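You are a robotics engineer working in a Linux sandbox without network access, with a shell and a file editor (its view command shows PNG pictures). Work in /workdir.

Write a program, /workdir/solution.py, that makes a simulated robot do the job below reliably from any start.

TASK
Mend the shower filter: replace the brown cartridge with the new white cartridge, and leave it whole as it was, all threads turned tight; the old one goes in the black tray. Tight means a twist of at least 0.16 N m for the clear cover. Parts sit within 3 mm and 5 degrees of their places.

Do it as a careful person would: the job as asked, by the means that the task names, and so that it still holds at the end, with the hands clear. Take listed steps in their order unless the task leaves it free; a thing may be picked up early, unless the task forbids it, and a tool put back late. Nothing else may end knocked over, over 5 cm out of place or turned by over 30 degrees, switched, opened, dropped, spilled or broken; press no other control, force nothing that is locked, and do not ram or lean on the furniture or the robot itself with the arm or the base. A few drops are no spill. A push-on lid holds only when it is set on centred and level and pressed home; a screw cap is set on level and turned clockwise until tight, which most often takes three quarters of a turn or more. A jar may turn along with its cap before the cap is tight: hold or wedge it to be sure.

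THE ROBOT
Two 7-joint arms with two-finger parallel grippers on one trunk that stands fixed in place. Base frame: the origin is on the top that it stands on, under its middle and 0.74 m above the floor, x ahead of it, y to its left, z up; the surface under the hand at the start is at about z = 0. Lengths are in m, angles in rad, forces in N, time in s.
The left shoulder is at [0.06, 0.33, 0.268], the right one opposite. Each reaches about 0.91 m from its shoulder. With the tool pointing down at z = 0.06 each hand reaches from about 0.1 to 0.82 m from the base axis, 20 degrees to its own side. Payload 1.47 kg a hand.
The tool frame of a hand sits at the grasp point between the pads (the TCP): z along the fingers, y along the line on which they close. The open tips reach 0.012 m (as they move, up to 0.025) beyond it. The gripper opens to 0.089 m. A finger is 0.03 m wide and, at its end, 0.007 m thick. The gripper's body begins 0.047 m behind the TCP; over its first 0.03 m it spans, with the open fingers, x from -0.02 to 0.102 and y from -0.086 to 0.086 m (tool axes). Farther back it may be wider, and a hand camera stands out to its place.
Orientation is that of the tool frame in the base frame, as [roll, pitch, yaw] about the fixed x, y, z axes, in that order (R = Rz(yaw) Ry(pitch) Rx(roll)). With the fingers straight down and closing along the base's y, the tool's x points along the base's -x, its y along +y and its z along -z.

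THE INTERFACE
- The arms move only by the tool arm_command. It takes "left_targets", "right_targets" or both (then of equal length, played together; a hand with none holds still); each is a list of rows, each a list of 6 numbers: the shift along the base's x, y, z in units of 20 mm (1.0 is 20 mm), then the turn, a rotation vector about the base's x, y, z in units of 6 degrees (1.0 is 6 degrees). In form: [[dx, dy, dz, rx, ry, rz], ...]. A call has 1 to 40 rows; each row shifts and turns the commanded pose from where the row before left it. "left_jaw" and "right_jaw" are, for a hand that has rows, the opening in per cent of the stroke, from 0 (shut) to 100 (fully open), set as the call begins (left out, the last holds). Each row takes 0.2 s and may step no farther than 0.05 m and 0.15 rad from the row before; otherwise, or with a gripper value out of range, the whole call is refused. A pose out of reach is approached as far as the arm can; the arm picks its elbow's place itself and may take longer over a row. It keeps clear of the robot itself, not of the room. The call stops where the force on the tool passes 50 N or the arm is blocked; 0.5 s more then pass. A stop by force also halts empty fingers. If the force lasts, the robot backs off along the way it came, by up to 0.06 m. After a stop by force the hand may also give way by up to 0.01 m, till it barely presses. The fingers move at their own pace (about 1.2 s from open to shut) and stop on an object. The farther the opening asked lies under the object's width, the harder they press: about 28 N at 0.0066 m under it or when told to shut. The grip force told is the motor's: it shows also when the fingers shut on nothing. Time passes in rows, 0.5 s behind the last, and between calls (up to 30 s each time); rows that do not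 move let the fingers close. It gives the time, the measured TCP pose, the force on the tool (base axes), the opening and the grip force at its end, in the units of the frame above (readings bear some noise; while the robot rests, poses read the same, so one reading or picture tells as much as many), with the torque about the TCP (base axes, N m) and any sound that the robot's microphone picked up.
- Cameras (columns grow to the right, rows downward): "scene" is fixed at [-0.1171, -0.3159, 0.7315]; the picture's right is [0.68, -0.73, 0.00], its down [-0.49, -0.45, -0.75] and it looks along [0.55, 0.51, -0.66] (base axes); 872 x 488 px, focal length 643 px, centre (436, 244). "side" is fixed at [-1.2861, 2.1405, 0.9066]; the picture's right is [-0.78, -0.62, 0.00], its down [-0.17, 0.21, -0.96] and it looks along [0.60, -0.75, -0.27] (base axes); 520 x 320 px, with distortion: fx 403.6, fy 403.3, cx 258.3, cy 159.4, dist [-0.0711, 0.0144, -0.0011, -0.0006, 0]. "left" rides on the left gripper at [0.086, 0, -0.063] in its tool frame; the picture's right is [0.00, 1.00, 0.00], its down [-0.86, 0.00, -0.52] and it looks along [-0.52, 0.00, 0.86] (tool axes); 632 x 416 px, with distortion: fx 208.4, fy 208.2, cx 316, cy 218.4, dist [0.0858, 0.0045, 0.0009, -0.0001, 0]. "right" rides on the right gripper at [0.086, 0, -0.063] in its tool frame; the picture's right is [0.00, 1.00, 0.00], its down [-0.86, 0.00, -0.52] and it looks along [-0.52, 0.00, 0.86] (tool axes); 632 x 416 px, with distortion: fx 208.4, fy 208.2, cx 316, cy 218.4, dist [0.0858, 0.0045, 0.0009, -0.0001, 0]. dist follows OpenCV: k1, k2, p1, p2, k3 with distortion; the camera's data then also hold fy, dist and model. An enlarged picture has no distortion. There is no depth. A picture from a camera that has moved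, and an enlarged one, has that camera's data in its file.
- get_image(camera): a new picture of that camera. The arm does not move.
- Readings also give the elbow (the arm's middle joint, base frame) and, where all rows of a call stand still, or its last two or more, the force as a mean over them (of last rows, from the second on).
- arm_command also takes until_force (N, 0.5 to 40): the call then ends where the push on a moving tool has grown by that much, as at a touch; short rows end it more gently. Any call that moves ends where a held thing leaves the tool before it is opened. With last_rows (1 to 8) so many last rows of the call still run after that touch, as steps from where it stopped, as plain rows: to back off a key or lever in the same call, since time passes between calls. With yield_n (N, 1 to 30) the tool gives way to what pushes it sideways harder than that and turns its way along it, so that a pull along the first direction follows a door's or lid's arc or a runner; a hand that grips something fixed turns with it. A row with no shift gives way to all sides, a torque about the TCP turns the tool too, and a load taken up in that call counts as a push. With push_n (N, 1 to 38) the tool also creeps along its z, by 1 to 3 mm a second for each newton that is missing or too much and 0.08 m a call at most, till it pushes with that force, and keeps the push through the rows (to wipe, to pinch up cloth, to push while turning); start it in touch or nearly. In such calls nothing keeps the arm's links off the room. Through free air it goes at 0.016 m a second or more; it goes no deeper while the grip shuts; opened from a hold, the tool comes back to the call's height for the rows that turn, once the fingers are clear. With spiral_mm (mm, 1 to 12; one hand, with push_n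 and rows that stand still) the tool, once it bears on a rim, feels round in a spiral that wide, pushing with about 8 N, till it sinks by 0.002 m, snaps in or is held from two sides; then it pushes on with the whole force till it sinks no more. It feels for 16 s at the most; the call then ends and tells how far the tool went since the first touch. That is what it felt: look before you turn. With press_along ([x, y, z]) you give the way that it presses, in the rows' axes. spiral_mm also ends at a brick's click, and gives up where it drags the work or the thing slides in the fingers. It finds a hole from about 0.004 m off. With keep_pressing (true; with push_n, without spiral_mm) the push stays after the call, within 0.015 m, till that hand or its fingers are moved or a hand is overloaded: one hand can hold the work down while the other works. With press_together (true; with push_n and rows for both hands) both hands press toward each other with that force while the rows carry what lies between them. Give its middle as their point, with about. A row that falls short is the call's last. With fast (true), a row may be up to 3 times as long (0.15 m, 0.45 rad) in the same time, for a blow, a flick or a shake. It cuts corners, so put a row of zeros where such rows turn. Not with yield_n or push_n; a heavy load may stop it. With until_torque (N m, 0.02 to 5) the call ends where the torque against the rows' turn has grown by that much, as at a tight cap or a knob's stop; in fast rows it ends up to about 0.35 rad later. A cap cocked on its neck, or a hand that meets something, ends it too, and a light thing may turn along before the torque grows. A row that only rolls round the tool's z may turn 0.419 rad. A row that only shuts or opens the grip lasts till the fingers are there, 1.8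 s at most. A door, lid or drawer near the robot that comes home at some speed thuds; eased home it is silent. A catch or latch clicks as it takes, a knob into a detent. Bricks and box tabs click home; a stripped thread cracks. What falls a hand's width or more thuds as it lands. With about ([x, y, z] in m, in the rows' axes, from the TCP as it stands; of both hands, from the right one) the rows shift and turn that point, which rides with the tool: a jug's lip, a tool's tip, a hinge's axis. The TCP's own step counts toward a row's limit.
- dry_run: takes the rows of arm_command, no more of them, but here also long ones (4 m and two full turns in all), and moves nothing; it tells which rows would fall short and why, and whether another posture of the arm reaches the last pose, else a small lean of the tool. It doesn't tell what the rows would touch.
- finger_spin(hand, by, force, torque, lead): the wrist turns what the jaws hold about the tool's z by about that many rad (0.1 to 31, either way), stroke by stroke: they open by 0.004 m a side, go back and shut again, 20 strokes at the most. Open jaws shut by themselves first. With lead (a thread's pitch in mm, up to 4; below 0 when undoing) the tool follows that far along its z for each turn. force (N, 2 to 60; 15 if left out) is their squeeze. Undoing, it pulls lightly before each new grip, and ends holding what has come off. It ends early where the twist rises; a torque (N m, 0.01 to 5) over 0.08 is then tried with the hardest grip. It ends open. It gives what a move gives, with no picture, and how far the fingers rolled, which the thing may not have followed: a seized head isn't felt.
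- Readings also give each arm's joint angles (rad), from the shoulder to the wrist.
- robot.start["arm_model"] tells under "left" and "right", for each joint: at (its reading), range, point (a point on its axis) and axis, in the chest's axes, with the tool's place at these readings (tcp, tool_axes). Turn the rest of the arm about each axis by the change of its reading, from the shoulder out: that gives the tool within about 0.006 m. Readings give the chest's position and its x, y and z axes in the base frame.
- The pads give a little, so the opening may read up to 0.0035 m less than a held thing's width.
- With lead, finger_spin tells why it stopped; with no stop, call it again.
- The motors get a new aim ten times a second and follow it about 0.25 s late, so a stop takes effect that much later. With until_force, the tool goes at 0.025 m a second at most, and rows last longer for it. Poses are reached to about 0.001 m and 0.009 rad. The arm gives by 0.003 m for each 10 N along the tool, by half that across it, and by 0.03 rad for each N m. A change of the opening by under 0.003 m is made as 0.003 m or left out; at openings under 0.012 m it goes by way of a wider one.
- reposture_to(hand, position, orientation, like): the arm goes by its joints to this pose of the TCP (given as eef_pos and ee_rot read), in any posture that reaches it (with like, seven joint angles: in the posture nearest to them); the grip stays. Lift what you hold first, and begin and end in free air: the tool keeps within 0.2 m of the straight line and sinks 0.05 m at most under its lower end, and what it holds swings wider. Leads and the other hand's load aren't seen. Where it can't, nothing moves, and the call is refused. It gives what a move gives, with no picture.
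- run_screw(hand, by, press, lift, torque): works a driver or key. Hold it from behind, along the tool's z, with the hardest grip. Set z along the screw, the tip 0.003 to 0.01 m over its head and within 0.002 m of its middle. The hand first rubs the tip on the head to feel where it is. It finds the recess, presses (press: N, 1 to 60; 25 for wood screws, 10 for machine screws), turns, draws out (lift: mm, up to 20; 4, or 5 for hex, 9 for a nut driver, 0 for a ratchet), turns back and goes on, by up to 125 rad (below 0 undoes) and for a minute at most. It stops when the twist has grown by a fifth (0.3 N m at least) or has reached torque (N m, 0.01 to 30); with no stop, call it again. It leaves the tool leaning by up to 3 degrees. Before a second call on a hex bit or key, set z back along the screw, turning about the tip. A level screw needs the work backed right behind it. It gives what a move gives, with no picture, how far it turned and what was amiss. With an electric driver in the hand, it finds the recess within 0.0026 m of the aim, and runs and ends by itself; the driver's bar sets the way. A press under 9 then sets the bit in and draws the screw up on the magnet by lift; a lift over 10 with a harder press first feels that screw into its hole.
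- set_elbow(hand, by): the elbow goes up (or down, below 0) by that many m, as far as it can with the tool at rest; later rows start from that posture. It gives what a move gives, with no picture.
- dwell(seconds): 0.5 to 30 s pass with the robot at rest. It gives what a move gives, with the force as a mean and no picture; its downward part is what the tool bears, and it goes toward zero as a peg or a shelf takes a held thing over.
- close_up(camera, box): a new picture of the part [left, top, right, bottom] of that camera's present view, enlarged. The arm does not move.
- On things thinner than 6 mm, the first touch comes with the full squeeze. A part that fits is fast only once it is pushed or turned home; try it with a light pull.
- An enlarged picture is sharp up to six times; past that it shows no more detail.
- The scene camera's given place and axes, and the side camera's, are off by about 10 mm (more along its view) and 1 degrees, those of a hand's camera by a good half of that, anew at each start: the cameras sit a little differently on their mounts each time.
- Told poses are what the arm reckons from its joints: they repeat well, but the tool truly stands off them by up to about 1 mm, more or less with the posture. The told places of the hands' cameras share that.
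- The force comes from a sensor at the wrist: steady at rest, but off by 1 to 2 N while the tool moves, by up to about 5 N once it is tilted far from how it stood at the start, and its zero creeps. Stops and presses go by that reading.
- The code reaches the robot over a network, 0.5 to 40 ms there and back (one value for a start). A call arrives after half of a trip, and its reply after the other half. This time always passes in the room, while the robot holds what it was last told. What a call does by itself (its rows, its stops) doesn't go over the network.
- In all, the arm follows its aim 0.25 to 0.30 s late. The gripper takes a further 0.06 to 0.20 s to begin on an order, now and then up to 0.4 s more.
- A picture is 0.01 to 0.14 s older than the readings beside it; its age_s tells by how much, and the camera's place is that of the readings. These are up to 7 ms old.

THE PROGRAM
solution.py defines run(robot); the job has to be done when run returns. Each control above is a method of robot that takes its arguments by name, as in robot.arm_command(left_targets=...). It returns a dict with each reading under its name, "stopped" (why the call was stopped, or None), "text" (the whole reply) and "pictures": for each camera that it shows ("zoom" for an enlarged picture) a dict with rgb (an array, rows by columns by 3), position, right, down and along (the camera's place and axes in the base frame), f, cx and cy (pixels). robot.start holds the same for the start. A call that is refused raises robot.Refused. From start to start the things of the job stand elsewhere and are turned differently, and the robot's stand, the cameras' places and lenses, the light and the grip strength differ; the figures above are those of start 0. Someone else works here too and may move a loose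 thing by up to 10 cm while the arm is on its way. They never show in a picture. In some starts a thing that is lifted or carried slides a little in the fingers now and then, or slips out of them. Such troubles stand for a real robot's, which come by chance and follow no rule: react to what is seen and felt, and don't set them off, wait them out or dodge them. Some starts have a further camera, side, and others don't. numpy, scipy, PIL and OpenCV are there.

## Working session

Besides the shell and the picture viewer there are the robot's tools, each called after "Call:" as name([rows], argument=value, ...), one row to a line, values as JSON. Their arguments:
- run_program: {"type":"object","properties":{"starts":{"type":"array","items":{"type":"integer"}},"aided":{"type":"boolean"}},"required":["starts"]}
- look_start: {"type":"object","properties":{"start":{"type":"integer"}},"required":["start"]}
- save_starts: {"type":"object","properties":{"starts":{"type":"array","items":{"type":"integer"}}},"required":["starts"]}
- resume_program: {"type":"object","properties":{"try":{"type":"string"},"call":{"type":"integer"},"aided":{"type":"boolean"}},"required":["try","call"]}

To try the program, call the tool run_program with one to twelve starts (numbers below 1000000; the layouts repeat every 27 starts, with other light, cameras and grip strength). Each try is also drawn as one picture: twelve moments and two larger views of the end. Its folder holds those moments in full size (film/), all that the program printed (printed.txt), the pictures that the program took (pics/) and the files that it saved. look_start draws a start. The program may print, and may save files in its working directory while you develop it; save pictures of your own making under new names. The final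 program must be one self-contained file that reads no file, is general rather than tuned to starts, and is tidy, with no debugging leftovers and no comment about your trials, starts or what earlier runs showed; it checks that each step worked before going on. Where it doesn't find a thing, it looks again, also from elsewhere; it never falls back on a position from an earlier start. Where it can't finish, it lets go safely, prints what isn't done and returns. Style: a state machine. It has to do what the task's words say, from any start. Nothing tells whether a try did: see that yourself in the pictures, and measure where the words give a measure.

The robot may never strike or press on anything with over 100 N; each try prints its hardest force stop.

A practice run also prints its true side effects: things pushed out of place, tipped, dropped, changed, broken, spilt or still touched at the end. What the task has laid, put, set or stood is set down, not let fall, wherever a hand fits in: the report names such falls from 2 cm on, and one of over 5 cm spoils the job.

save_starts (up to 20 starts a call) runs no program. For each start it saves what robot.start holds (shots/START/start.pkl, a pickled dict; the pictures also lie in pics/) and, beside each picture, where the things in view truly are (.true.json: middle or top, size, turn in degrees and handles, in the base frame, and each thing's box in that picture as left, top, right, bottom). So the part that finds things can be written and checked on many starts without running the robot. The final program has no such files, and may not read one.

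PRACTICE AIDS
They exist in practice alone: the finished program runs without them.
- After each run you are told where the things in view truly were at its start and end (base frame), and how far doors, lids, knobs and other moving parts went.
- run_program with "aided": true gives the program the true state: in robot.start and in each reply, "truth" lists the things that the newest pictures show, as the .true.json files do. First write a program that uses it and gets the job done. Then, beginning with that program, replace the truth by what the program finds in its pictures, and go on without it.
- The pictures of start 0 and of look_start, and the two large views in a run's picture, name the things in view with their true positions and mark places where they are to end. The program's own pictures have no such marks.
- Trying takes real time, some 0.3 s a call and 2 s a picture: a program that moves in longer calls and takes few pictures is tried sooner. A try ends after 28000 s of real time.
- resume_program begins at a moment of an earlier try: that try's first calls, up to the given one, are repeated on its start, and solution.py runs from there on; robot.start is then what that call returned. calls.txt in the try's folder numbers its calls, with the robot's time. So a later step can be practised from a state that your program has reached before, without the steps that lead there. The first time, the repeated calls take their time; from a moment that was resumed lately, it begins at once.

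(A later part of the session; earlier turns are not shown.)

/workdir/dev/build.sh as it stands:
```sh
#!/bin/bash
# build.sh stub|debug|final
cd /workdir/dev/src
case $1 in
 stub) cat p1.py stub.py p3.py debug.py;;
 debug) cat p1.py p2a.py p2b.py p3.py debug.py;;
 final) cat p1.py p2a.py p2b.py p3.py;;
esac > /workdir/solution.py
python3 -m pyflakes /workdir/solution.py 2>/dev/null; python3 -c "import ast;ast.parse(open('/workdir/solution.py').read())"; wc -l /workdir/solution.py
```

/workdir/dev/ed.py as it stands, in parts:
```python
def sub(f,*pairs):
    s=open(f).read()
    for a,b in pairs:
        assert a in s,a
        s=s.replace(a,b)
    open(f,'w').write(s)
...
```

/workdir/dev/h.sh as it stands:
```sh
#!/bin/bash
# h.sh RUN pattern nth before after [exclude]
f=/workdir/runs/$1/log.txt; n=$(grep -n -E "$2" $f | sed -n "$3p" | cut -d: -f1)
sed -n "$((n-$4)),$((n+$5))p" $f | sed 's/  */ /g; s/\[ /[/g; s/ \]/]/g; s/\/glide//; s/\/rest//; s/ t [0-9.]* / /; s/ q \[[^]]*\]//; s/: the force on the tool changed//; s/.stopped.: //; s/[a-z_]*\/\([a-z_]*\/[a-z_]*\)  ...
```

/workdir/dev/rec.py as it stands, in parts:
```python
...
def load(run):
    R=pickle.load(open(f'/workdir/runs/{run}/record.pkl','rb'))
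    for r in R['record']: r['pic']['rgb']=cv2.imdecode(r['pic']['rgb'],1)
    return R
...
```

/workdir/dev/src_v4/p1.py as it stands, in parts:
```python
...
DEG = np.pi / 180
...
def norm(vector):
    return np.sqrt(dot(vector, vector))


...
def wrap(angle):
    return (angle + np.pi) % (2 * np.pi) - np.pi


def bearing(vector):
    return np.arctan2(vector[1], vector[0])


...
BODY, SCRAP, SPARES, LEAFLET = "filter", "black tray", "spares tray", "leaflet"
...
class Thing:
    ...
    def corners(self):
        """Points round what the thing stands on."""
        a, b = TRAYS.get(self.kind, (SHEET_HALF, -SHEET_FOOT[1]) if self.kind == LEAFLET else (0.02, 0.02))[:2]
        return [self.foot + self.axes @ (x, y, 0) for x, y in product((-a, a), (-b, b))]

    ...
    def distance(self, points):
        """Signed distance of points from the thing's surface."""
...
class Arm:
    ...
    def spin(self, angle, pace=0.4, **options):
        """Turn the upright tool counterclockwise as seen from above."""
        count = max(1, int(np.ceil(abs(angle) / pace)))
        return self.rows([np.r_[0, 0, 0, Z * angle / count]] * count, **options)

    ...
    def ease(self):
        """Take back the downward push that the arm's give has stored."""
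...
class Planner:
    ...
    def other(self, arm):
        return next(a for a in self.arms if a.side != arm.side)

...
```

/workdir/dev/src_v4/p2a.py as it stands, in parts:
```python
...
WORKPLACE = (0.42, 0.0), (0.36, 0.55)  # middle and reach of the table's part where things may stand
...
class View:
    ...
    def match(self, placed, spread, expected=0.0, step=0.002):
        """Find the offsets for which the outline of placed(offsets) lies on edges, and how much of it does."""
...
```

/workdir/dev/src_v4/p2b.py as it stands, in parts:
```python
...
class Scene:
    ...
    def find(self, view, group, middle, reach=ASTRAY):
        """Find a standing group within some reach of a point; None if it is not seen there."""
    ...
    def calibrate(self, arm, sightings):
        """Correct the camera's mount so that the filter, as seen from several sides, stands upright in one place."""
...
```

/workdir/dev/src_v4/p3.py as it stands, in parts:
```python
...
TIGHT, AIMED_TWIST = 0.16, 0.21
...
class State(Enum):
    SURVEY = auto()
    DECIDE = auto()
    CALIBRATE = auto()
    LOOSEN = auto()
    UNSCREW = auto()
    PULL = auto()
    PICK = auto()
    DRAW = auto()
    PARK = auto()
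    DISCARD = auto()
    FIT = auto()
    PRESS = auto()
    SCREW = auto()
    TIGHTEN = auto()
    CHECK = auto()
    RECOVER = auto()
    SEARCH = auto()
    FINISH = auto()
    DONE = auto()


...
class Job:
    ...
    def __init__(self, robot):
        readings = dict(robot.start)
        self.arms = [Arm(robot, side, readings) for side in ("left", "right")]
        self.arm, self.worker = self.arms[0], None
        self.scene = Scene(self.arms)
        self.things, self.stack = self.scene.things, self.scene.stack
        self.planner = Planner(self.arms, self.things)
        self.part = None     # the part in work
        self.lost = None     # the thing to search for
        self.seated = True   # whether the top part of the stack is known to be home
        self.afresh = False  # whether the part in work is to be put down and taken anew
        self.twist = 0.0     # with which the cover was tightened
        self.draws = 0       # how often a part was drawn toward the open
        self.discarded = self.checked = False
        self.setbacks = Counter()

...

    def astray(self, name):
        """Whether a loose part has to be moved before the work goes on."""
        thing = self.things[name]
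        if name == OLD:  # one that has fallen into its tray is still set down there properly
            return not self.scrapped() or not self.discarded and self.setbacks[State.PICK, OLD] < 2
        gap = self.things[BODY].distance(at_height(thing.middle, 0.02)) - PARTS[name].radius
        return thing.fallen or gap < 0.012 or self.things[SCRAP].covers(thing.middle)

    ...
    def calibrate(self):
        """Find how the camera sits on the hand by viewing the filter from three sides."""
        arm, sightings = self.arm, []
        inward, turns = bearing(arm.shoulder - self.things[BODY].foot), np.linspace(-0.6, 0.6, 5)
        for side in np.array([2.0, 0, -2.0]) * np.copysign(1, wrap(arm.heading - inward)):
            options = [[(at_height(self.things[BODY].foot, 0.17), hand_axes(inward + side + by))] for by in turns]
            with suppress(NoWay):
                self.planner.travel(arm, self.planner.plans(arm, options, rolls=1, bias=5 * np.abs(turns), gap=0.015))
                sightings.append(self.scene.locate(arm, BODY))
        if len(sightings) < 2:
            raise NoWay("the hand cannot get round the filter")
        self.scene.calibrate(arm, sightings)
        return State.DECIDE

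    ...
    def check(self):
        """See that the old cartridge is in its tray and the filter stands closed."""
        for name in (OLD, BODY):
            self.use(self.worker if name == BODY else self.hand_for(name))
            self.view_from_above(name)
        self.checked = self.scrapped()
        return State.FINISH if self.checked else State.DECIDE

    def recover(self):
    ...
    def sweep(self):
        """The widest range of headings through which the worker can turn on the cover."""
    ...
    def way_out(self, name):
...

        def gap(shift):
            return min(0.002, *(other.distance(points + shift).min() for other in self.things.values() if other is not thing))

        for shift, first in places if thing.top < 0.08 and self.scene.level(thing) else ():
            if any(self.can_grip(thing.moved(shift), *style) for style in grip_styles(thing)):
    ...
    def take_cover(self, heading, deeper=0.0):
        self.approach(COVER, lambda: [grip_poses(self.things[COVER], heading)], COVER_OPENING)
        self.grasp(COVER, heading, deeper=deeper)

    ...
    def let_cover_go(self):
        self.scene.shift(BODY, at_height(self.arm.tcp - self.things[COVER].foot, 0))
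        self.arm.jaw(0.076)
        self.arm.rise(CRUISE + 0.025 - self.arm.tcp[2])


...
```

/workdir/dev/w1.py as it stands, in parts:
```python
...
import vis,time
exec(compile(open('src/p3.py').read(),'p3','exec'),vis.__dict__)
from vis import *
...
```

```bash
cd /workdir/dev && cat ed.py && python3 - <<'E'
from ed import *
sub('src/p3.py',
("    TIGHTEN = auto()\n    CHECK = auto()\n","    TIGHTEN = auto()\n    CHECK = auto()\n    ALIGN = auto()\n"),
("        self.draws = 0       # how often a part was drawn toward the open\n",
 "        self.facing = None   # the heading of the filter's ports before the work\n"
 "        self.draws = 0       # how often a part was drawn toward the open\n"
 "        self.aligns = 0      # and how often the filter was turned back\n"),
("        self.scene.calibrate(arm, sightings)\n",
 "        self.scene.calibrate(arm, sightings)\n"
 "        if self.facing is None:\n"
 "            headings = np.unwrap([2 * bearing(sighting.seen.axes[:, 0]) for sighting in sightings]) / 2\n"
 "            self.facing = np.median(headings)\n"),
("        return State.FINISH if self.checked else State.DECIDE\n",
 '''        if not self.checked:
            return State.DECIDE
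        return State.ALIGN if abs(self.turn_back()) > 15 * DEG and self.aligns < 2 else State.FINISH

    def align(self):
        """Turn the closed filter back to how it stood; without a push it follows its cover freely."""
        self.aligns += 1
        low, high = self.sweep()
        by = np.clip(self.turn_back(), low - high, high - low)
        self.take_cover((low + high - by) / 2)
        self.arm.ease()
        self.arm.spin(by, 0.06, until_torque=TIGHT / 2)
        self.let_cover_go()
        return State.CHECK
'''),
('''    def astray(self, name):''','''    def turn_back(self):
        """The turn that restores the filter's heading; its two ports look alike, and tightening drags it clockwise."""
        likely = 25 * DEG
        return likely + wrap(2 * (self.facing - bearing(self.things[BODY].axes[:, 0]) - likely)) / 2

    def astray(self, name):'''))
E
sed -i 's/^INJECT={[^}]*}/INJECT={}/' src/debug.py; sed -n 8p src/debug.py | cut -c1-80; sed -n 9p src/debug.py | cut -c1-80; ./build.sh debug; awk 'length>124{print FILENAME":"FNR": "$0}' src/p1.py src/p2a.py src/p2b.py src/p3.py
```

```text
def sub(f,*pairs):
    s=open(f).read()
    for a,b in pairs:
        assert a in s,a
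        s=s.replace(a,b)
    open(f,'w').write(s)
def between(f,a,b,new):
    s=open(f).read(); i=s.index(a); j=s.index(b,i+1) if b else len(s)
    open(f,'w').write(s[:i]+new+s[j:])
INJECT={}; MAXDROPS=2; SEED=9; LATE=False; STAGE=False
def true_thing(k):
2098 /workdir/solution.py
src/p1.py:456:         return np.array([arm.shoulder for arm in self.arms] + [p for thing in self.things.values() for p in thing.corners()])
src/p2a.py:72:             spots += [(size * (x, y, 0) + 0.03 * np.array([x, y, 0]), "grey") for x, y in ((-1, 0), (1, 0), (0, -1), (0, 1))]
src/p2b.py:125:             if name not in self.things and self.find(view, group, *(WORKPLACE if inside else (self.things[SPARES].foot, 0.2))):
src/p2b.py:240:         return (not thing.fallen and thing.tilt * part.height < 0.009 and part.seat - 0.004 < thing.foot[2] < part.mouth + 0.004
src/p2b.py:280:             slid, merit = view.match(placed, np.array([0.005, 0.0007, 0.005, 0.015, 0.12]), np.r_[-slide * axes[2], 0, swing])
src/p3.py:374:         self.go_over(SCRAP, [place_poses(self.arm.load, spot, *way) for way in ways], bias=[20 * lying for _, lying in ways])
src/p3.py:580:             return min(0.002, *(other.distance(points + shift).min() for other in self.things.values() if other is not thing))
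src/p3.py:587:                 if norm(further) < 0.08 and gap(further) > gap(0) - 0.002 and all(norm(further - s) > 0.01 for s, _ in places):
```

```bash
cd /workdir/dev && python3 - <<'E'
from ed import *
sub('src/p1.py',
("        return np.array([arm.shoulder for arm in self.arms] + [p for thing in self.things.values() for p in thing.corners()])\n",
 "        corners = [point for thing in self.things.values() for point in thing.corners()]\n        return np.array([arm.shoulder for arm in self.arms] + corners)\n"))
sub('src/p2a.py',
("""np.array([x, y, 0]), "grey") for x, y in ((-1, 0)""","""np.array([x, y, 0]), "grey")\n                      for x, y in ((-1, 0)"""))
sub('src/p2b.py',
("            if name not in self.things and self.find(view, group, *(WORKPLACE if inside else (self.things[SPARES].foot, 0.2))):\n",
 "            middle, reach = WORKPLACE if inside else (self.things[SPARES].foot, 0.2)\n            if name not in self.things and self.find(view, group, middle, reach):\n"),
(" < 0.009 and part.seat - 0.004 < thing.foot[2]"," < 0.009\n                and part.seat - 0.004 < thing.foot[2]"),
("            slid, merit = view.match(placed, np.array([0.005, 0.0007, 0.005, 0.015, 0.12]), np.r_[-slide * axes[2], 0, swing])\n",
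 "            expected = np.r_[-slide * axes[2], 0, swing]\n            slid, merit = view.match(placed, np.array([0.005, 0.0007, 0.005, 0.015, 0.12]), expected)\n"))
sub('src/p3.py',
("for way in ways], bias=[20 * lying","for way in ways],\n                     bias=[20 * lying"),
("""        def gap(shift):
            return min(0.002, *(other.distance(points + shift).min() for other in self.things.values() if other is not thing))
""","""        def gap(shift):
            others = [other for other in self.things.values() if other is not thing]
            return min(0.002, *(other.distance(points + shift).min() for other in others))
"""),
("                if norm(further) < 0.08 and gap(further) > gap(0) - 0.002 and all(norm(further - s) > 0.01 for s, _ in places):\n",
 "                untried = all(norm(further - known) > 0.01 for known, _ in places)\n                if untried and norm(further) < 0.08 and gap(further) > gap(0) - 0.002:\n"))
E
./build.sh debug
```

```text
2106 /workdir/solution.py
```

Call:
run_program(starts=[8109,8110,8103,8105], aided=true)

```text
start 8109: the program ran to its end; ended at 651 s after 439 calls; force stops 0; side effects: none; picture: runs/061_start8109/film.png
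truly, at the start (base frame, m): shower filter body middle [0.202, 0.124, 0.024], turned -124.0 degrees; white cartridge middle [0.291, 0.332, 0.054], turned -94.0 degrees; steel sieve middle [0.202, 0.124, 0.087], turned -124.0 degrees; red seal middle [0.202, 0.124, 0.097], turned -124.0 degrees; clear cover middle [0.202, 0.124, 0.078], turned -124.0 degrees; brown cartridge middle [0.202, 0.124, 0.061], turned -124.0 degrees; black tray top [0.301, -0.06, 0.005], turned -109.0 degrees; shower filter leaflet middle [0.57, 0.201, 0.133], turned -88.0 degrees; black tray middle [0.301, -0.06, 0.011], turned -109.0 degrees; spares tray middle [0.324, 0.375, 0.008], turned -94.0 degrees; toy boat middle [0.25, 0.7, 0.018], turned -20.0 degrees
truly, at the end (base frame, m): shower filter body middle [0.204, 0.11, 0.024], turned -123.0 degrees; white cartridge middle [0.204, 0.11, 0.061], turned 160.0 degrees; steel sieve middle [0.203, 0.11, 0.087], turned -172.0 degrees; red seal middle [0.204, 0.11, 0.097], turned 48.0 degrees; clear cover middle [0.204, 0.11, 0.078], turned -38.0 degrees; brown cartridge middle [0.298, -0.058, 0.054], turned 73.0 degrees; black tray top [0.301, -0.06, 0.005], turned -109.0 degrees; spares tray middle [0.324, 0.375, 0.008], turned -94.0 degrees; toy boat middle [0.25, 0.7, 0.018], turned -20.0 degrees
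Done: the cartridge is replaced and the cover tightened with at least 0.26 N m.
SUMMARY calls 439 pictures 94 setbacks {} cpu 54

start 8110: the program ran to its end; ended at 796 s after 550 calls; force stops 0; side effects: none; picture: runs/061_start8110/film.png
truly, at the start (base frame, m): shower filter body middle [0.523, 0.03, 0.024], turned 107.0 degrees; white cartridge middle [0.467, -0.136, 0.054], turned 84.0 degrees; steel sieve middle [0.523, 0.03, 0.087], turned 107.0 degrees; red seal middle [0.523, 0.03, 0.097], turned 107.0 degrees; clear cover middle [0.523, 0.03, 0.078], turned 107.0 degrees; brown cartridge middle [0.523, 0.03, 0.061], turned 107.0 degrees; black tray top [0.508, 0.252, 0.005], turned 65.0 degrees; shower filter leaflet middle [0.185, 0.022, 0.133], turned 89.0 degrees; spares tray middle [0.432, -0.177, 0.008], turned 84.0 degrees; black tray middle [0.508, 0.252, 0.011], turned 65.0 degrees
truly, at the end (base frame, m): shower filter body middle [0.535, 0.036, 0.024], turned 107.0 degrees; white cartridge middle [0.536, 0.035, 0.061], turned 61.0 degrees; steel sieve middle [0.536, 0.035, 0.087], turned 66.0 degrees; red seal middle [0.536, 0.035, 0.097], turned 155.0 degrees; clear cover middle [0.535, 0.036, 0.078], turned 122.0 degrees; brown cartridge middle [0.509, 0.25, 0.054], turned -111.0 degrees; black tray top [0.508, 0.252, 0.005], turned 65.0 degrees; toy boat middle [0.5, -0.5, 0.018], turned 160.0 degrees; folding card middle [0.163, -0.74, 0.132], turned 90.0 degrees
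Done: the cartridge is replaced and the cover tightened with at least 0.21 N m.
SUMMARY calls 550 pictures 110 setbacks {} cpu 66

start 8103: the program ran to its end; ended at 683 s after 451 calls; force stops 0; side effects: none; picture: runs/061_start8103/film.png
truly, at the start (base frame, m): shower filter body middle [0.223, 0.12, 0.024], turned -95.0 degrees; white cartridge middle [0.234, 0.266, 0.054], turned -94.0 degrees; steel sieve middle [0.223, 0.12, 0.087], turned -95.0 degrees; red seal middle [0.223, 0.12, 0.097], turned -95.0 degrees; clear cover middle [0.223, 0.12, 0.078], turned -95.0 degrees; brown cartridge middle [0.223, 0.12, 0.061], turned -95.0 degrees; black tray top [0.257, -0.085, 0.005], turned -95.0 degrees; shower filter leaflet middle [0.552, 0.143, 0.133], turned -101.0 degrees; black tray middle [0.257, -0.085, 0.011], turned -95.0 degrees; spares tray middle [0.267, 0.309, 0.008], turned -94.0 degrees; toy boat middle [0.2, 0.65, 0.018], turned -20.0 degrees
truly, at the end (base frame, m): shower filter body middle [0.231, 0.101, 0.024], turned -95.0 degrees; white cartridge middle [0.23, 0.1, 0.061], turned -180.0 degrees; steel sieve middle [0.231, 0.1, 0.087], turned -105.0 degrees; red seal middle [0.23, 0.1, 0.097], turned 60.0 degrees; clear cover middle [0.231, 0.101, 0.078], turned 19.0 degrees; brown cartridge middle [0.247, -0.087, 0.054], turned 119.0 degrees; black tray top [0.257, -0.085, 0.005], turned -95.0 degrees; spares tray middle [0.267, 0.309, 0.008], turned -94.0 degrees; toy boat middle [0.2, 0.65, 0.018], turned -20.0 degrees
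Done: the cartridge is replaced and the cover tightened with at least 0.19 N m.
SUMMARY calls 451 pictures 92 setbacks {} cpu 55

start 8105: the program ran to its end; ended at 779 s after 575 calls; force stops 0; side effects: none; picture: runs/061_start8105/film.png
truly, at the start (base frame, m): shower filter body middle [0.2, 0.045, 0.024], turned -119.0 degrees; white cartridge middle [0.29, 0.189, 0.054], turned -84.0 degrees; steel sieve middle [0.2, 0.045, 0.087], turned -119.0 degrees; red seal middle [0.2, 0.045, 0.097], turned -119.0 degrees; clear cover middle [0.2, 0.045, 0.078], turned -119.0 degrees; brown cartridge middle [0.2, 0.045, 0.061], turned -119.0 degrees; black tray top [0.306, -0.107, 0.005], turned -89.0 degrees; shower filter leaflet middle [0.595, 0.005, 0.133], turned -83.0 degrees; spares tray middle [0.315, 0.237, 0.008], turned -84.0 degrees; black tray middle [0.306, -0.107, 0.011], turned -89.0 degrees
truly, at the end (base frame, m): shower filter body middle [0.199, 0.039, 0.024], turned -123.0 degrees; white cartridge middle [0.199, 0.039, 0.061], turned 103.0 degrees; steel sieve middle [0.198, 0.039, 0.087], turned -95.0 degrees; red seal middle [0.198, 0.038, 0.097], turned -8.0 degrees; clear cover middle [0.199, 0.039, 0.078], turned -117.0 degrees; brown cartridge middle [0.304, -0.103, 0.054], turned 43.0 degrees; black tray top [0.306, -0.107, 0.005], turned -89.0 degrees; toy boat middle [0.25, 0.6, 0.018], turned -20.0 degrees; spares tray middle [0.315, 0.237, 0.008], turned -84.0 degrees
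park: the cover slipped from the fingers
fit: the white cartridge slipped from the fingers
Done: the cartridge is replaced and the cover tightened with at least 0.27 N m.
SUMMARY calls 575 pictures 212 setbacks {('PARK', 'cover'): 1, ('FIT', 'white cartridge'): 1} cpu 130
```

```bash
cd /workdir/runs && python3 - <<'E'
import pickle,glob
for f in sorted(glob.glob('061_*/record.pkl')):
    R=pickle.load(open(f,'rb'))['record']
    print(f[:13],[(r['who'][0],r['truth']['filter']['yaw'],(r['truth']['cover']['yaw']-r['truth']['filter']['yaw'])%360) for r in R if not r['zoom'] and r['who'][0] in('tighten','check','align')])
E
cd ../dev; ./h.sh 061_start8109 "STATE align" 1 0 14; grep -h "align/spin" ../runs/061*/log.txt | cut -c1-130
```

```text
061_start8103 [('tighten', -106.0, 129.0), ('check', -172.0, 114.0), ('check', -172.0, 114.0), ('align', -172.0, 114.0), ('check', -95.0, 114.0), ('check', -95.0, 114.0)]
061_start8105 [('tighten', -114.0, 25.0), ('check', -123.0, 6.0), ('check', -123.0, 6.0)]
061_start8109 [('tighten', -91.0, 102.0), ('check', -101.0, 85.0), ('check', -101.0, 85.0), ('align', -101.0, 85.0), ('check', -123.0, 85.0), ('check', -123.0, 85.0)]
061_start8110 [('tighten', 129.0, 33.0), ('check', 66.0, 15.0), ('check', 66.0, 15.0), ('align', 66.0, 15.0), ('check', 107.0, 15.0), ('check', 107.0, 15.0)]
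STATE align cover left cpu 52
 #424 approach/travel/swing l [0.2039 0.1087 0.1718] F [0. 0. 0.2] Mz 0.0 w 0.076 0.0 
 #425 spread/jaw l [0.2042 0.109 0.1716] F [-0.3 -0.1 0.2] Mz 0.0 w 0.08 0.1 
 V sight fit 0.68 filte e[-0.2 -0.3] yaw -0 cover e[-0.2 -0.3 -0.5] tilt 0/0
 #428 grasp/feel l [0.2041 0.1091 0.0975] F [-0.2 -0.2 0.3] Mz -0.01 w 0.08 0.0 
 #429 grip/jaw l [0.2043 0.1089 0.0978] F [-0.2 0.2 0.2] Mz 0.0 w 0.0575 27.8 
 #430 align/spin l [0.2045 0.1092 0.0978] F [0.2 0.1 0.2] Mz 0.03 w 0.0575 27.0 
 #431 let_cover_go/jaw l [0.2046 0.1091 0.0978] F [0. -0.4 0.1] Mz 0.01 w 0.0755 0.2 
 #432 let_cover_go/rise l [0.2037 0.1097 0.175] F [0.4 -0.2 0.] Mz -0.01 w 0.0755 0.0 
STATE check cover left cpu 53
 #433 view_from_above/travel/swing l [0.2973 -0.0585 0.1749] F [0.3 -0.2 0.] Mz -0.01 w 0.0755 0.0 
 T shower filter body [0.204, 0.11, 0.024] -123.0 0
  #442 align/spin l t 672.2 [0.2319 0.1002 0.0972] F [-1.1  1.1  0.2] Mz -0.02 w 0.0568 27.6 q [ 0.7 -0.4  0.3  2.9  0.2  0.7  0.5
  #430 align/spin l t 640.1 [0.2045 0.1092 0.0978] F [0.2 0.1 0.2] Mz 0.03 w 0.0575 27.0 q [ 1.  -0.5 -0.   2.9 -0.   0.7 -0.2] 
  #536 align/spin r t 776.7 [0.5354 0.0365 0.0994] F [-0.3 -0.1  0.3] Mz -0.03 w 0.0581 26.6 q [ 0.5  0.6  0.2  1.6 -0.1  0.9 -0.3
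```

```bash
cd /workdir/dev && ./build.sh final && cp ../solution.py final_v3.txt && rm -rf src_v5 && cp -r src src_v5
```

```text
2001 /workdir/solution.py
```

Call:
run_program(starts=[8112,8113,8114,8115,8116,8117,8118,8119,8120,8121,8122,8123])

```text
start 8112: the program ran to its end; ended at 713 s after 475 calls; force stops 0; side effects: none; picture: runs/062_start8112/film.png
truly, at the start (base frame, m): shower filter body middle [0.413, 0.141, 0.024], turned -94.0 degrees; white cartridge middle [0.29, 0.309, 0.054], turned -89.0 degrees; steel sieve middle [0.413, 0.141, 0.087], turned -94.0 degrees; red seal middle [0.413, 0.141, 0.097], turned -94.0 degrees; clear cover middle [0.413, 0.141, 0.078], turned -94.0 degrees; brown cartridge middle [0.413, 0.141, 0.061], turned -94.0 degrees; black tray top [0.346, -0.064, 0.005], turned -63.0 degrees; shower filter leaflet middle [0.583, 0.084, 0.133], turned -86.0 degrees; black tray middle [0.346, -0.064, 0.011], turned -63.0 degrees; spares tray middle [0.319, 0.355, 0.008], turned -89.0 degrees
truly, at the end (base frame, m): shower filter body middle [0.425, 0.14, 0.024], turned -94.0 degrees; white cartridge middle [0.425, 0.14, 0.061], turned 75.0 degrees; steel sieve middle [0.425, 0.14, 0.087], turned -4.0 degrees; red seal middle [0.425, 0.139, 0.097], turned -143.0 degrees; clear cover middle [0.425, 0.14, 0.078], turned -24.0 degrees; brown cartridge middle [0.346, -0.061, 0.054], turned -127.0 degrees; black tray top [0.346, -0.064, 0.005], turned -63.0 degrees; spares tray middle [0.319, 0.355, 0.008], turned -89.0 degrees; toy boat middle [0.25, 0.7, 0.018], turned -20.0 degrees
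Done: the cartridge is replaced and the cover tightened with at least 0.26 N m.

start 8113: the program ran to its end; ended at 672 s after 465 calls; force stops 1, the hardest at 50 N; side effects: none; picture: runs/062_start8113/film.png
truly, at the start (base frame, m): shower filter body middle [0.396, 0.09, 0.024], turned -64.0 degrees; white cartridge middle [0.3, 0.225, 0.054], turned -90.0 degrees; steel sieve middle [0.396, 0.09, 0.087], turned -64.0 degrees; red seal middle [0.396, 0.09, 0.097], turned -64.0 degrees; clear cover middle [0.396, 0.09, 0.078], turned -64.0 degrees; brown cartridge middle [0.396, 0.09, 0.061], turned -64.0 degrees; black tray top [0.309, -0.078, 0.005], turned -109.0 degrees; black tray middle [0.309, -0.078, 0.011], turned -109.0 degrees; spares tray middle [0.33, 0.27, 0.008], turned -90.0 degrees; shower filter leaflet middle [0.589, 0.076, 0.133], turned -90.0 degrees
truly, at the end (base frame, m): shower filter body middle [0.404, 0.086, 0.024], turned -78.0 degrees; white cartridge middle [0.404, 0.086, 0.061], turned -141.0 degrees; steel sieve middle [0.404, 0.086, 0.087], turned -66.0 degrees; red seal middle [0.404, 0.086, 0.097], turned -126.0 degrees; clear cover middle [0.404, 0.086, 0.078], turned -15.0 degrees; brown cartridge middle [0.312, -0.079, 0.054], turned -91.0 degrees; black tray top [0.309, -0.078, 0.005], turned -109.0 degrees; toy boat middle [0.25, 0.6, 0.018], turned -20.0 degrees; spares tray middle [0.33, 0.27, 0.008], turned -90.0 degrees
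Done: the cartridge is replaced and the cover tightened with at least 0.23 N m.

start 8114: the program ran to its end; ended at 700 s after 449 calls; force stops 0; side effects: none; picture: runs/062_start8114/film.png
truly, at the start (base frame, m): shower filter body middle [0.255, 0.062, 0.024], turned -133.0 degrees; white cartridge middle [0.297, 0.216, 0.054], turned -82.0 degrees; steel sieve middle [0.255, 0.062, 0.087], turned -133.0 degrees; red seal middle [0.255, 0.062, 0.097], turned -133.0 degrees; clear cover middle [0.255, 0.062, 0.078], turned -133.0 degrees; brown cartridge middle [0.255, 0.062, 0.061], turned -133.0 degrees; black tray top [0.259, -0.103, 0.005], turned -84.0 degrees; spares tray middle [0.32, 0.265, 0.008], turned -82.0 degrees; shower filter leaflet middle [0.586, 0.109, 0.133], turned -83.0 degrees; black tray middle [0.259, -0.103, 0.011], turned -84.0 degrees; toy boat middle [0.25, 0.6, 0.018], turned -20.0 degrees
truly, at the end (base frame, m): shower filter body middle [0.259, 0.048, 0.024], turned -133.0 degrees; white cartridge middle [0.258, 0.048, 0.061], turned -158.0 degrees; steel sieve middle [0.258, 0.048, 0.087], turned -160.0 degrees; red seal middle [0.258, 0.047, 0.097], turned 1.0 degrees; clear cover middle [0.259, 0.048, 0.078], turned -136.0 degrees; brown cartridge middle [0.257, -0.104, 0.054], turned 54.0 degrees; black tray top [0.259, -0.103, 0.005], turned -84.0 degrees; toy boat middle [0.25, 0.6, 0.018], turned -20.0 degrees; spares tray middle [0.32, 0.265, 0.008], turned -82.0 degrees
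pick: the left hand has no proper grip on the sieve
Done: the cartridge is replaced and the cover tightened with at least 0.25 N m.

start 8115: the program ran to its end; ended at 847 s after 605 calls; force stops 1, the hardest at 50 N; side effects: none; picture: runs/062_start8115/film.png
truly, at the start (base frame, m): shower filter body middle [0.222, 0.146, 0.024], turned -88.0 degrees; white cartridge middle [0.299, 0.306, 0.054], turned -83.0 degrees; steel sieve middle [0.222, 0.146, 0.087], turned -88.0 degrees; clear cover middle [0.222, 0.146, 0.078], turned -88.0 degrees; brown cartridge middle [0.222, 0.146, 0.061], turned -88.0 degrees; black tray top [0.234, -0.048, 0.005], turned -117.0 degrees; shower filter leaflet middle [0.577, 0.069, 0.133], turned -91.0 degrees; black tray middle [0.234, -0.048, 0.011], turned -117.0 degrees; spares tray middle [0.323, 0.354, 0.008], turned -83.0 degrees; toy boat middle [0.25, 0.7, 0.018], turned -20.0 degrees
truly, at the end (base frame, m): shower filter body middle [0.23, 0.138, 0.024], turned -88.0 degrees; white cartridge middle [0.23, 0.139, 0.061], turned 156.0 degrees; steel sieve middle [0.23, 0.138, 0.087], turned -147.0 degrees; red seal middle [0.229, 0.138, 0.097], turned 90.0 degrees; clear cover middle [0.23, 0.138, 0.078], turned -152.0 degrees; brown cartridge middle [0.234, -0.054, 0.054], turned 149.0 degrees; black tray top [0.231, -0.054, 0.005], turned -117.0 degrees; spares tray middle [0.323, 0.354, 0.008], turned -83.0 degrees; toy boat middle [0.25, 0.7, 0.018], turned -20.0 degrees
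park: the cover slipped from the fingers
pick: the seal slipped from the fingers
tighten: the cover does not get tight
Done: the cartridge is replaced and the cover tightened with at least 0.28 N m.

start 8116: the program ran to its end; ended at 874 s after 620 calls; force stops 0; side effects: none; picture: runs/062_start8116/film.png
truly, at the start (base frame, m): shower filter body middle [0.202, 0.121, 0.024], turned -53.0 degrees; white cartridge middle [0.28, 0.287, 0.054], turned -98.0 degrees; steel sieve middle [0.202, 0.121, 0.087], turned -53.0 degrees; red seal middle [0.202, 0.121, 0.097], turned -53.0 degrees; clear cover middle [0.202, 0.121, 0.078], turned -53.0 degrees; brown cartridge middle [0.202, 0.121, 0.061], turned -53.0 degrees; black tray top [0.332, -0.076, 0.005], turned -79.0 degrees; shower filter leaflet middle [0.591, 0.237, 0.133], turned -95.0 degrees; black tray middle [0.332, -0.076, 0.011], turned -79.0 degrees; spares tray middle [0.316, 0.327, 0.008], turned -98.0 degrees; toy boat middle [0.25, 0.7, 0.018], turned -20.0 degrees
truly, at the end (base frame, m): shower filter body middle [0.202, 0.109, 0.024], turned -53.0 degrees; white cartridge middle [0.202, 0.109, 0.061], turned 178.0 degrees; steel sieve middle [0.201, 0.109, 0.087], turned -97.0 degrees; red seal middle [0.201, 0.109, 0.097], turned 113.0 degrees; clear cover middle [0.202, 0.109, 0.078], turned -62.0 degrees; brown cartridge middle [0.33, -0.075, 0.054], turned 148.0 degrees; black tray top [0.332, -0.076, 0.005], turned -79.0 degrees; spares tray middle [0.316, 0.327, 0.008], turned -98.0 degrees; toy boat middle [0.25, 0.7, 0.018], turned -20.0 degrees
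pick: the white cartridge slipped from the fingers
pick: the fingers meet something over the sieve
press: the seal stands 6 mm over its seat
tighten: the cover does not get tight
Done: the cartridge is replaced and the cover tightened with at least 0.22 N m.

start 8117: the program ran to its end; ended at 970 s after 719 calls; force stops 0; side effects: none; picture: runs/062_start8117/film.png
truly, at the start (base frame, m): shower filter body middle [0.392, 0.151, 0.024], turned -93.0 degrees; white cartridge middle [0.288, 0.283, 0.054], turned -92.0 degrees; steel sieve middle [0.392, 0.151, 0.087], turned -93.0 degrees; red seal middle [0.392, 0.151, 0.097], turned -93.0 degrees; clear cover middle [0.392, 0.151, 0.078], turned -93.0 degrees; brown cartridge middle [0.392, 0.151, 0.061], turned -93.0 degrees; black tray top [0.303, -0.057, 0.005], turned -78.0 degrees; spares tray middle [0.319, 0.327, 0.008], turned -92.0 degrees; shower filter leaflet middle [0.584, 0.151, 0.133], turned -80.0 degrees; black tray middle [0.303, -0.057, 0.011], turned -78.0 degrees; toy boat middle [0.25, 0.7, 0.018], turned -20.0 degrees
truly, at the end (base frame, m): shower filter body middle [0.398, 0.148, 0.024], turned -105.0 degrees; white cartridge middle [0.399, 0.149, 0.061], turned -151.0 degrees; steel sieve middle [0.399, 0.149, 0.087], turned -104.0 degrees; red seal middle [0.399, 0.149, 0.097], turned 147.0 degrees; clear cover middle [0.398, 0.148, 0.078], turned -167.0 degrees; brown cartridge middle [0.302, -0.056, 0.054], turned 134.0 degrees; black tray top [0.303, -0.057, 0.005], turned -78.0 degrees; spares tray middle [0.319, 0.329, 0.008], turned -92.0 degrees; toy boat middle [0.25, 0.7, 0.018], turned -20.0 degrees
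pick: the sieve slipped from the fingers
pick: the sieve slipped from the fingers
pick: the cover slipped from the fingers
park: the cover slipped from the fingers
Done: the cartridge is replaced and the cover tightened with at least 0.22 N m.

start 8118: the program ran to its end; ended at 696 s after 469 calls; force stops 0; side effects: none; picture: runs/062_start8118/film.png
truly, at the start (base frame, m): shower filter body middle [0.288, 0.112, 0.024], turned -66.0 degrees; white cartridge middle [0.302, 0.333, 0.054], turned -91.0 degrees; steel sieve middle [0.288, 0.112, 0.087], turned -66.0 degrees; red seal middle [0.288, 0.112, 0.097], turned -66.0 degrees; clear cover middle [0.288, 0.112, 0.078], turned -66.0 degrees; brown cartridge middle [0.288, 0.112, 0.061], turned -66.0 degrees; black tray top [0.331, -0.066, 0.005], turned -72.0 degrees; shower filter leaflet middle [0.576, 0.057, 0.133], turned -91.0 degrees; black tray middle [0.331, -0.066, 0.011], turned -72.0 degrees; spares tray middle [0.332, 0.378, 0.008], turned -91.0 degrees; toy boat middle [0.25, 0.7, 0.018], turned -20.0 degrees
truly, at the end (base frame, m): shower filter body middle [0.299, 0.107, 0.024], turned -66.0 degrees; white cartridge middle [0.299, 0.107, 0.061], turned 154.0 degrees; steel sieve middle [0.299, 0.106, 0.087], turned -164.0 degrees; red seal middle [0.298, 0.106, 0.097], turned -168.0 degrees; clear cover middle [0.299, 0.107, 0.078], turned 39.0 degrees; brown cartridge middle [0.334, -0.064, 0.054], turned -91.0 degrees; black tray top [0.331, -0.066, 0.005], turned -72.0 degrees; spares tray middle [0.332, 0.378, 0.008], turned -91.0 degrees; toy boat middle [0.25, 0.7, 0.018], turned -20.0 degrees
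Done: the cartridge is replaced and the cover tightened with at least 0.20 N m.

start 8119: the program ran to its end; ended at 780 s after 522 calls; force stops 0; side effects: none; picture: runs/062_start8119/film.png
truly, at the start (base frame, m): shower filter body middle [0.325, 0.125, 0.024], turned -71.0 degrees; white cartridge middle [0.289, 0.283, 0.054], turned -92.0 degrees; steel sieve middle [0.325, 0.125, 0.087], turned -71.0 degrees; red seal middle [0.325, 0.125, 0.097], turned -71.0 degrees; clear cover middle [0.325, 0.125, 0.078], turned -71.0 degrees; brown cartridge middle [0.325, 0.125, 0.061], turned -71.0 degrees; black tray top [0.343, -0.061, 0.005], turned -78.0 degrees; shower filter leaflet middle [0.599, 0.217, 0.133], turned -79.0 degrees; black tray middle [0.343, -0.061, 0.011], turned -78.0 degrees; spares tray middle [0.321, 0.327, 0.008], turned -92.0 degrees; toy boat middle [0.25, 0.7, 0.018], turned -20.0 degrees
truly, at the end (base frame, m): shower filter body middle [0.327, 0.121, 0.024], turned -83.0 degrees; white cartridge middle [0.327, 0.121, 0.061], turned -170.0 degrees; steel sieve middle [0.328, 0.12, 0.087], turned -45.0 degrees; red seal middle [0.328, 0.12, 0.097], turned -136.0 degrees; clear cover middle [0.327, 0.121, 0.078], turned -97.0 degrees; brown cartridge middle [0.341, -0.062, 0.054], turned -167.0 degrees; black tray top [0.343, -0.061, 0.005], turned -78.0 degrees; spares tray middle [0.321, 0.327, 0.008], turned -92.0 degrees; toy boat middle [0.25, 0.7, 0.018], turned -20.0 degrees
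pull: the brown cartridge slipped from the fingers
Done: the cartridge is replaced and the cover tightened with at least 0.22 N m.

start 8120: the program ran to its end; ended at 668 s after 440 calls; force stops 0; side effects: none; picture: runs/062_start8120/film.png
truly, at the start (base frame, m): shower filter body middle [0.404, 0.112, 0.024], turned -82.0 degrees; white cartridge middle [0.288, 0.306, 0.054], turned -87.0 degrees; steel sieve middle [0.404, 0.112, 0.087], turned -82.0 degrees; red seal middle [0.404, 0.112, 0.097], turned -82.0 degrees; clear cover middle [0.404, 0.112, 0.078], turned -82.0 degrees; brown cartridge middle [0.404, 0.112, 0.061], turned -82.0 degrees; black tray top [0.297, -0.062, 0.005], turned -98.0 degrees; black tray middle [0.297, -0.062, 0.011], turned -98.0 degrees; shower filter leaflet middle [0.587, 0.226, 0.133], turned -85.0 degrees; spares tray middle [0.316, 0.352, 0.008], turned -87.0 degrees
truly, at the end (base frame, m): shower filter body middle [0.414, 0.105, 0.024], turned -81.0 degrees; white cartridge middle [0.414, 0.104, 0.061], turned -153.0 degrees; steel sieve middle [0.414, 0.104, 0.087], turned -64.0 degrees; red seal middle [0.414, 0.104, 0.097], turned -153.0 degrees; clear cover middle [0.414, 0.105, 0.078], turned 46.0 degrees; brown cartridge middle [0.296, -0.063, 0.054], turned 155.0 degrees; black tray top [0.297, -0.062, 0.005], turned -98.0 degrees; spares tray middle [0.316, 0.352, 0.008], turned -87.0 degrees; toy boat middle [0.25, 0.7, 0.018], turned -20.0 degrees
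Done: the cartridge is replaced and the cover tightened with at least 0.21 N m.

start 8121: the program ran to its end; ended at 657 s after 443 calls; force stops 0; side effects: none; picture: runs/062_start8121/film.png
truly, at the start (base frame, m): shower filter body middle [0.267, 0.132, 0.024], turned -116.0 degrees; white cartridge middle [0.293, 0.311, 0.054], turned -88.0 degrees; steel sieve middle [0.267, 0.132, 0.087], turned -116.0 degrees; red seal middle [0.267, 0.132, 0.097], turned -116.0 degrees; clear cover middle [0.267, 0.132, 0.078], turned -116.0 degrees; brown cartridge middle [0.267, 0.132, 0.061], turned -116.0 degrees; black tray top [0.254, -0.065, 0.005], turned -75.0 degrees; toy boat middle [0.25, 0.7, 0.018], turned -20.0 degrees; shower filter leaflet middle [0.591, 0.22, 0.133], turned -98.0 degrees; black tray middle [0.254, -0.065, 0.011], turned -75.0 degrees; yellow t-shirt middle [0.12, 0.884, 0.028], its own corners (two of the hem, then the upper outer ends) [[0.057, 0.902, 0.002], [0.086, 0.815, 0.002], [0.116, 0.788, 0.001], [0.076, 0.966, 0.001]], the middle of its top edge [0.22, 0.863, 0.002], 20% lying open; spares tray middle [0.322, 0.356, 0.008], turned -88.0 degrees
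truly, at the end (base frame, m): shower filter body middle [0.281, 0.124, 0.024], turned -123.0 degrees; white cartridge middle [0.28, 0.124, 0.061], turned 95.0 degrees; steel sieve middle [0.28, 0.124, 0.087], turned 141.0 degrees; red seal middle [0.28, 0.124, 0.097], turned -159.0 degrees; clear cover middle [0.281, 0.124, 0.078], turned -97.0 degrees; brown cartridge middle [0.254, -0.068, 0.054], turned -176.0 degrees; black tray top [0.254, -0.065, 0.005], turned -75.0 degrees; spares tray middle [0.322, 0.356, 0.008], turned -88.0 degrees; toy boat middle [0.25, 0.7, 0.018], turned -20.0 degrees
Done: the cartridge is replaced and the cover tightened with at least 0.25 N m.

start 8122: the program ran to its end; ended at 1327 s after 825 calls; force stops 0; side effects: none; picture: runs/062_start8122/film.png
truly, at the start (base frame, m): shower filter body middle [0.224, 0.105, 0.024], turned -124.0 degrees; white cartridge middle [0.247, 0.276, 0.054], turned -85.0 degrees; steel sieve middle [0.224, 0.105, 0.087], turned -124.0 degrees; red seal middle [0.224, 0.105, 0.097], turned -124.0 degrees; clear cover middle [0.224, 0.105, 0.078], turned -124.0 degrees; brown cartridge middle [0.224, 0.105, 0.061], turned -124.0 degrees; black tray top [0.21, -0.078, 0.005], turned -62.0 degrees; shower filter leaflet middle [0.554, 0.062, 0.133], turned -95.0 degrees; spares tray middle [0.273, 0.324, 0.008], turned -85.0 degrees; black tray middle [0.21, -0.078, 0.011], turned -62.0 degrees; toy boat middle [0.2, 0.65, 0.018], turned -20.0 degrees
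truly, at the end (base frame, m): shower filter body middle [0.211, 0.056, 0.024], turned -126.0 degrees; white cartridge middle [0.211, 0.056, 0.061], turned -159.0 degrees; steel sieve middle [0.211, 0.056, 0.087], turned 132.0 degrees; red seal middle [0.21, 0.055, 0.097], turned 28.0 degrees; clear cover middle [0.211, 0.056, 0.078], turned -20.0 degrees; brown cartridge middle [0.199, -0.08, 0.054], turned 53.0 degrees; black tray top [0.21, -0.078, 0.005], turned -62.0 degrees; spares tray middle [0.273, 0.324, 0.008], turned -85.0 degrees; toy boat middle [0.2, 0.65, 0.018], turned -20.0 degrees
park: the seal slipped from the fingers
draw: the seal is not at its place
Done: the cartridge is replaced and the cover tightened with at least 0.24 N m.

start 8123: the program ran to its end; ended at 826 s after 558 calls; force stops 0; side effects: none; picture: runs/062_start8123/film.png
truly, at the start (base frame, m): shower filter body middle [0.503, 0.093, 0.024], turned 64.0 degrees; white cartridge middle [0.468, -0.084, 0.054], turned 83.0 degrees; steel sieve middle [0.503, 0.093, 0.087], turned 64.0 degrees; red seal middle [0.503, 0.093, 0.097], turned 64.0 degrees; clear cover middle [0.503, 0.093, 0.078], turned 64.0 degrees; brown cartridge middle [0.503, 0.093, 0.061], turned 64.0 degrees; black tray top [0.487, 0.317, 0.005], turned 58.0 degrees; shower filter leaflet middle [0.181, 0.025, 0.133], turned 91.0 degrees; spares tray middle [0.433, -0.125, 0.008], turned 83.0 degrees; black tray middle [0.487, 0.317, 0.011], turned 58.0 degrees
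truly, at the end (base frame, m): shower filter body middle [0.515, 0.097, 0.024], turned 64.0 degrees; white cartridge middle [0.515, 0.096, 0.061], turned 80.0 degrees; steel sieve middle [0.515, 0.097, 0.087], turned 58.0 degrees; red seal middle [0.516, 0.096, 0.097], turned 107.0 degrees; clear cover middle [0.515, 0.097, 0.078], turned -161.0 degrees; brown cartridge middle [0.489, 0.317, 0.054], turned 131.0 degrees; black tray top [0.487, 0.317, 0.005], turned 58.0 degrees; folding card middle [0.163, -0.69, 0.132], turned 90.0 degrees; toy boat middle [0.5, -0.45, 0.018], turned 160.0 degrees; black tray middle [0.487, 0.317, 0.011], turned 58.0 degrees
Done: the cartridge is replaced and the cover tightened with at least 0.20 N m.
```

View /workdir/runs/062_start8122/film.png

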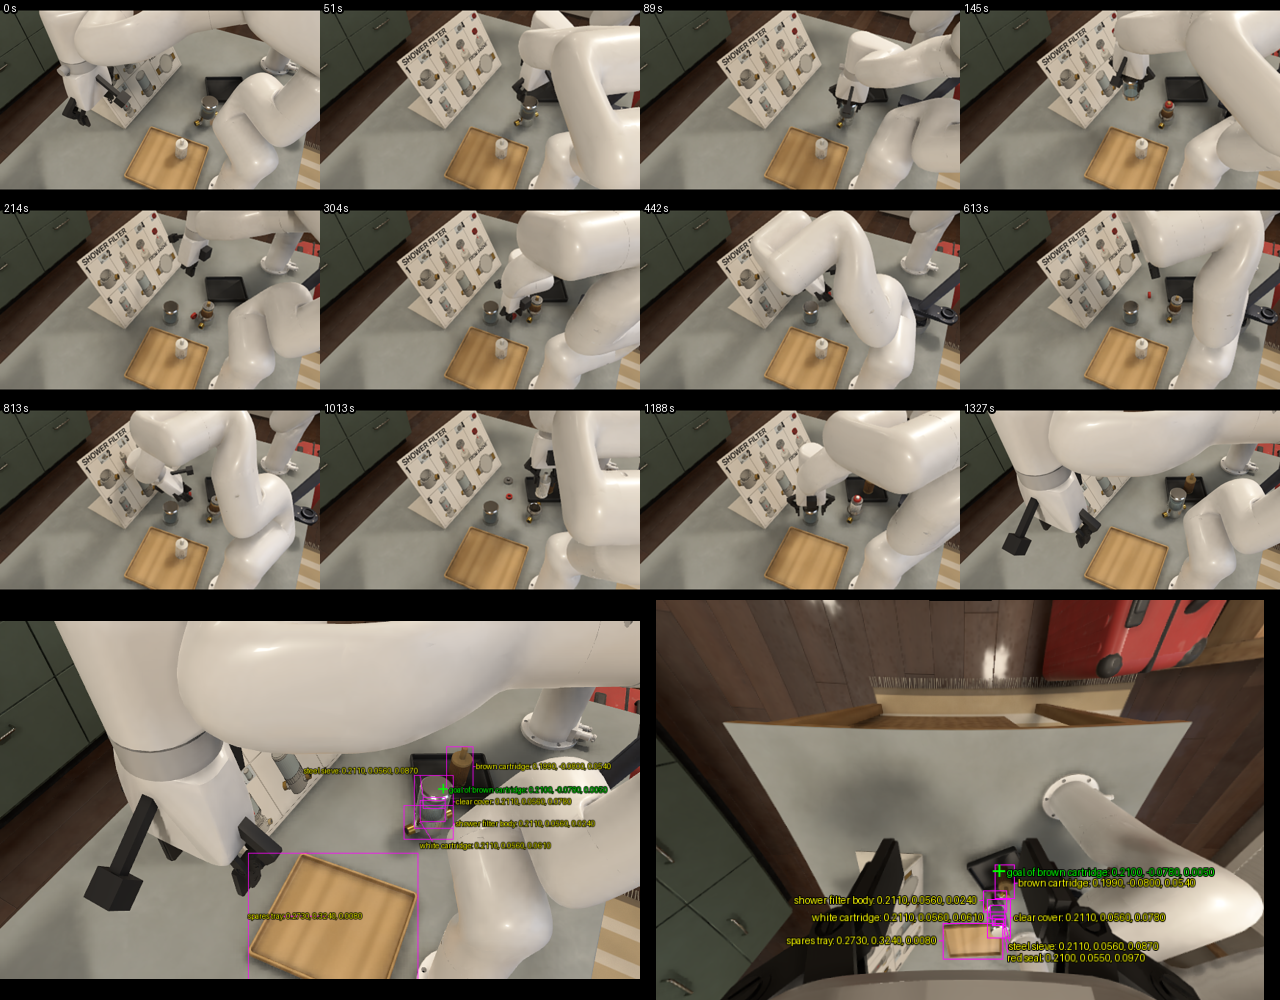

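```bash
cd /workdir/runs/062_start8122 && ls pics | wc -l && python3 - <<'E'
import glob,json
calls=[l.split() for l in open('calls.txt')]
imgs=[c for c in calls if len(c)>3 and c[3]=='get_image']
fs=sorted(f for f in glob.glob('pics/*.json') if 'zoom' not in f and not f.startswith('pics/000'))
print(len(imgs),len(fs))
for c,f in zip(imgs,fs):
    j=json.load(open(f)); print(c[0],int(float(c[1])),f[5:-5],[round(x,2) for x in j['position']],end=' | ')
E
```

```text
534
79 79
4 9 005_left [0.18, 0.2, 0.42] | 6 11 007_right [0.18, -0.2, 0.42] | 8 15 010_left [0.54, 0.2, 0.42] | 10 19 012_right [0.54, -0.2, 0.42] | 15 38 019_left [0.27, 0.19, 0.23] | 18 42 022_left [0.28, 0.05, 0.23] | 21 47 026_left [0.15, 0.08, 0.23] | 26 51 032_left [0.15, 0.15, 0.23] | 87 143 106_left [0.34, 0.22, 0.28] | 96 160 117_left [0.34, 0.25, 0.24] | 100 169 122_left [0.16, 0.17, 0.23] | 124 219 151_left [0.41, 0.03, 0.28] | 142 227 170_left [0.25, 0.2, 0.28] | 159 237 187_left [0.21, 0.05, 0.28] | 177 246 206_left [0.24, 0.04, 0.24] | 185 263 215_left [0.23, 0.01, 0.24] | 190 270 221_left [0.23, 0.01, 0.28] | 202 278 233_left [0.36, 0.12, 0.28] | 215 285 247_left [0.22, 0.18, 0.28] | 230 295 262_left [0.35, 0.08, 0.24] | 238 317 271_left [0.38, 0.05, 0.25] | 247 334 281_left [0.4, 0.07, 0.24] | 250 341 284_left [0.32, 0.02, 0.27] | 258 362 293_left [0.34, 0.03, 0.28] | 270 383 306_left [0.26, -0.02, 0.24] | 273 387 309_left [0.32, 0.02, 0.27] | 281 408 318_left [0.35, 0.03, 0.29] | 293 430 331_left [0.26, -0.02, 0.24] | 296 433 334_left [0.32, 0.02, 0.27] | 304 454 343_left [0.34, 0.03, 0.28] | 316 476 356_left [0.25, -0.02, 0.24] | 319 479 359_left [0.32, 0.02, 0.27] | 327 500 368_left [0.34, 0.03, 0.28] | 339 522 381_left [0.25, -0.02, 0.24] | 342 526 384_left [0.32, 0.02, 0.27] | 350 547 393_left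 [0.34, 0.03, 0.28] | 362 569 405_left [0.26, -0.02, 0.24] | 365 572 408_left [0.32, 0.02, 0.27] | 373 593 417_left [0.35, 0.03, 0.28] | 385 615 430_left [0.25, -0.02, 0.24] | 388 619 433_left [0.32, 0.02, 0.27] | 396 640 441_left [0.34, 0.03, 0.28] | 408 662 454_left [0.26, -0.02, 0.24] | 411 665 457_left [0.32, 0.02, 0.27] | 419 687 466_left [0.34, 0.03, 0.28] | 431 709 478_left [0.25, -0.02, 0.24] | 434 712 481_left [0.32, 0.02, 0.27] | 442 733 490_left [0.34, 0.03, 0.28] | 454 755 502_left [0.26, -0.02, 0.24] | 457 759 505_left [0.32, 0.02, 0.27] | 465 780 514_left [0.35, 0.03, 0.28] | 477 802 526_left [0.25, -0.02, 0.24] | 480 805 529_left [0.33, 0.02, 0.27] | 490 831 542_left [0.36, 0.01, 0.28] | 499 849 551_left [0.31, -0.09, 0.24] | 502 854 554_left [0.36, -0.01, 0.27] | 511 875 564_left [0.38, -0.06, 0.17] | 520 892 573_left [0.37, -0.05, 0.24] | 524 896 577_left [0.25, -0.01, 0.24] | 532 912 586_left [0.32, -0.09, 0.24] | 541 929 595_left [0.29, -0.1, 0.24] | 545 938 599_left [0.12, 0.12, 0.21] | 564 975 619_left [0.22, 0.08, 0.31] | 574 995 629_left [0.23, -0.16, 0.24] | 578 999 633_left [0.34, 0.24, 0.22] | 586 1012 642_left [0.25, -0.0, 0.27] | 613 1041 669_left [0.25, -0.01, 0.24] | 642 1072 699_left [0.43, -0.12, 0.24] | 650 1088 707_left [0.24, 0.01, 0.24] | 662 1101 719_left [0.25, -0.01, 0.24] | 670 1115 727_left [0.38, -0.04, 0.24] | 678 1130 736_left [0.24, 0.01, 0.24] | 695 1145 753_left [0.25, -0.01, 0.24] | 729 1181 787_left [0.39, 0.09, 0.23] | 737 1195 796_left [0.21, 0.0, 0.27] | 752 1218 811_left [0.2, 0.15, 0.23] | 786 1285 846_left [0.29, 0.03, 0.23] | 817 1321 878_left [0.26, -0.14, 0.24] | 820 1323 881_left [0.27, -0.01, 0.24] | 
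```

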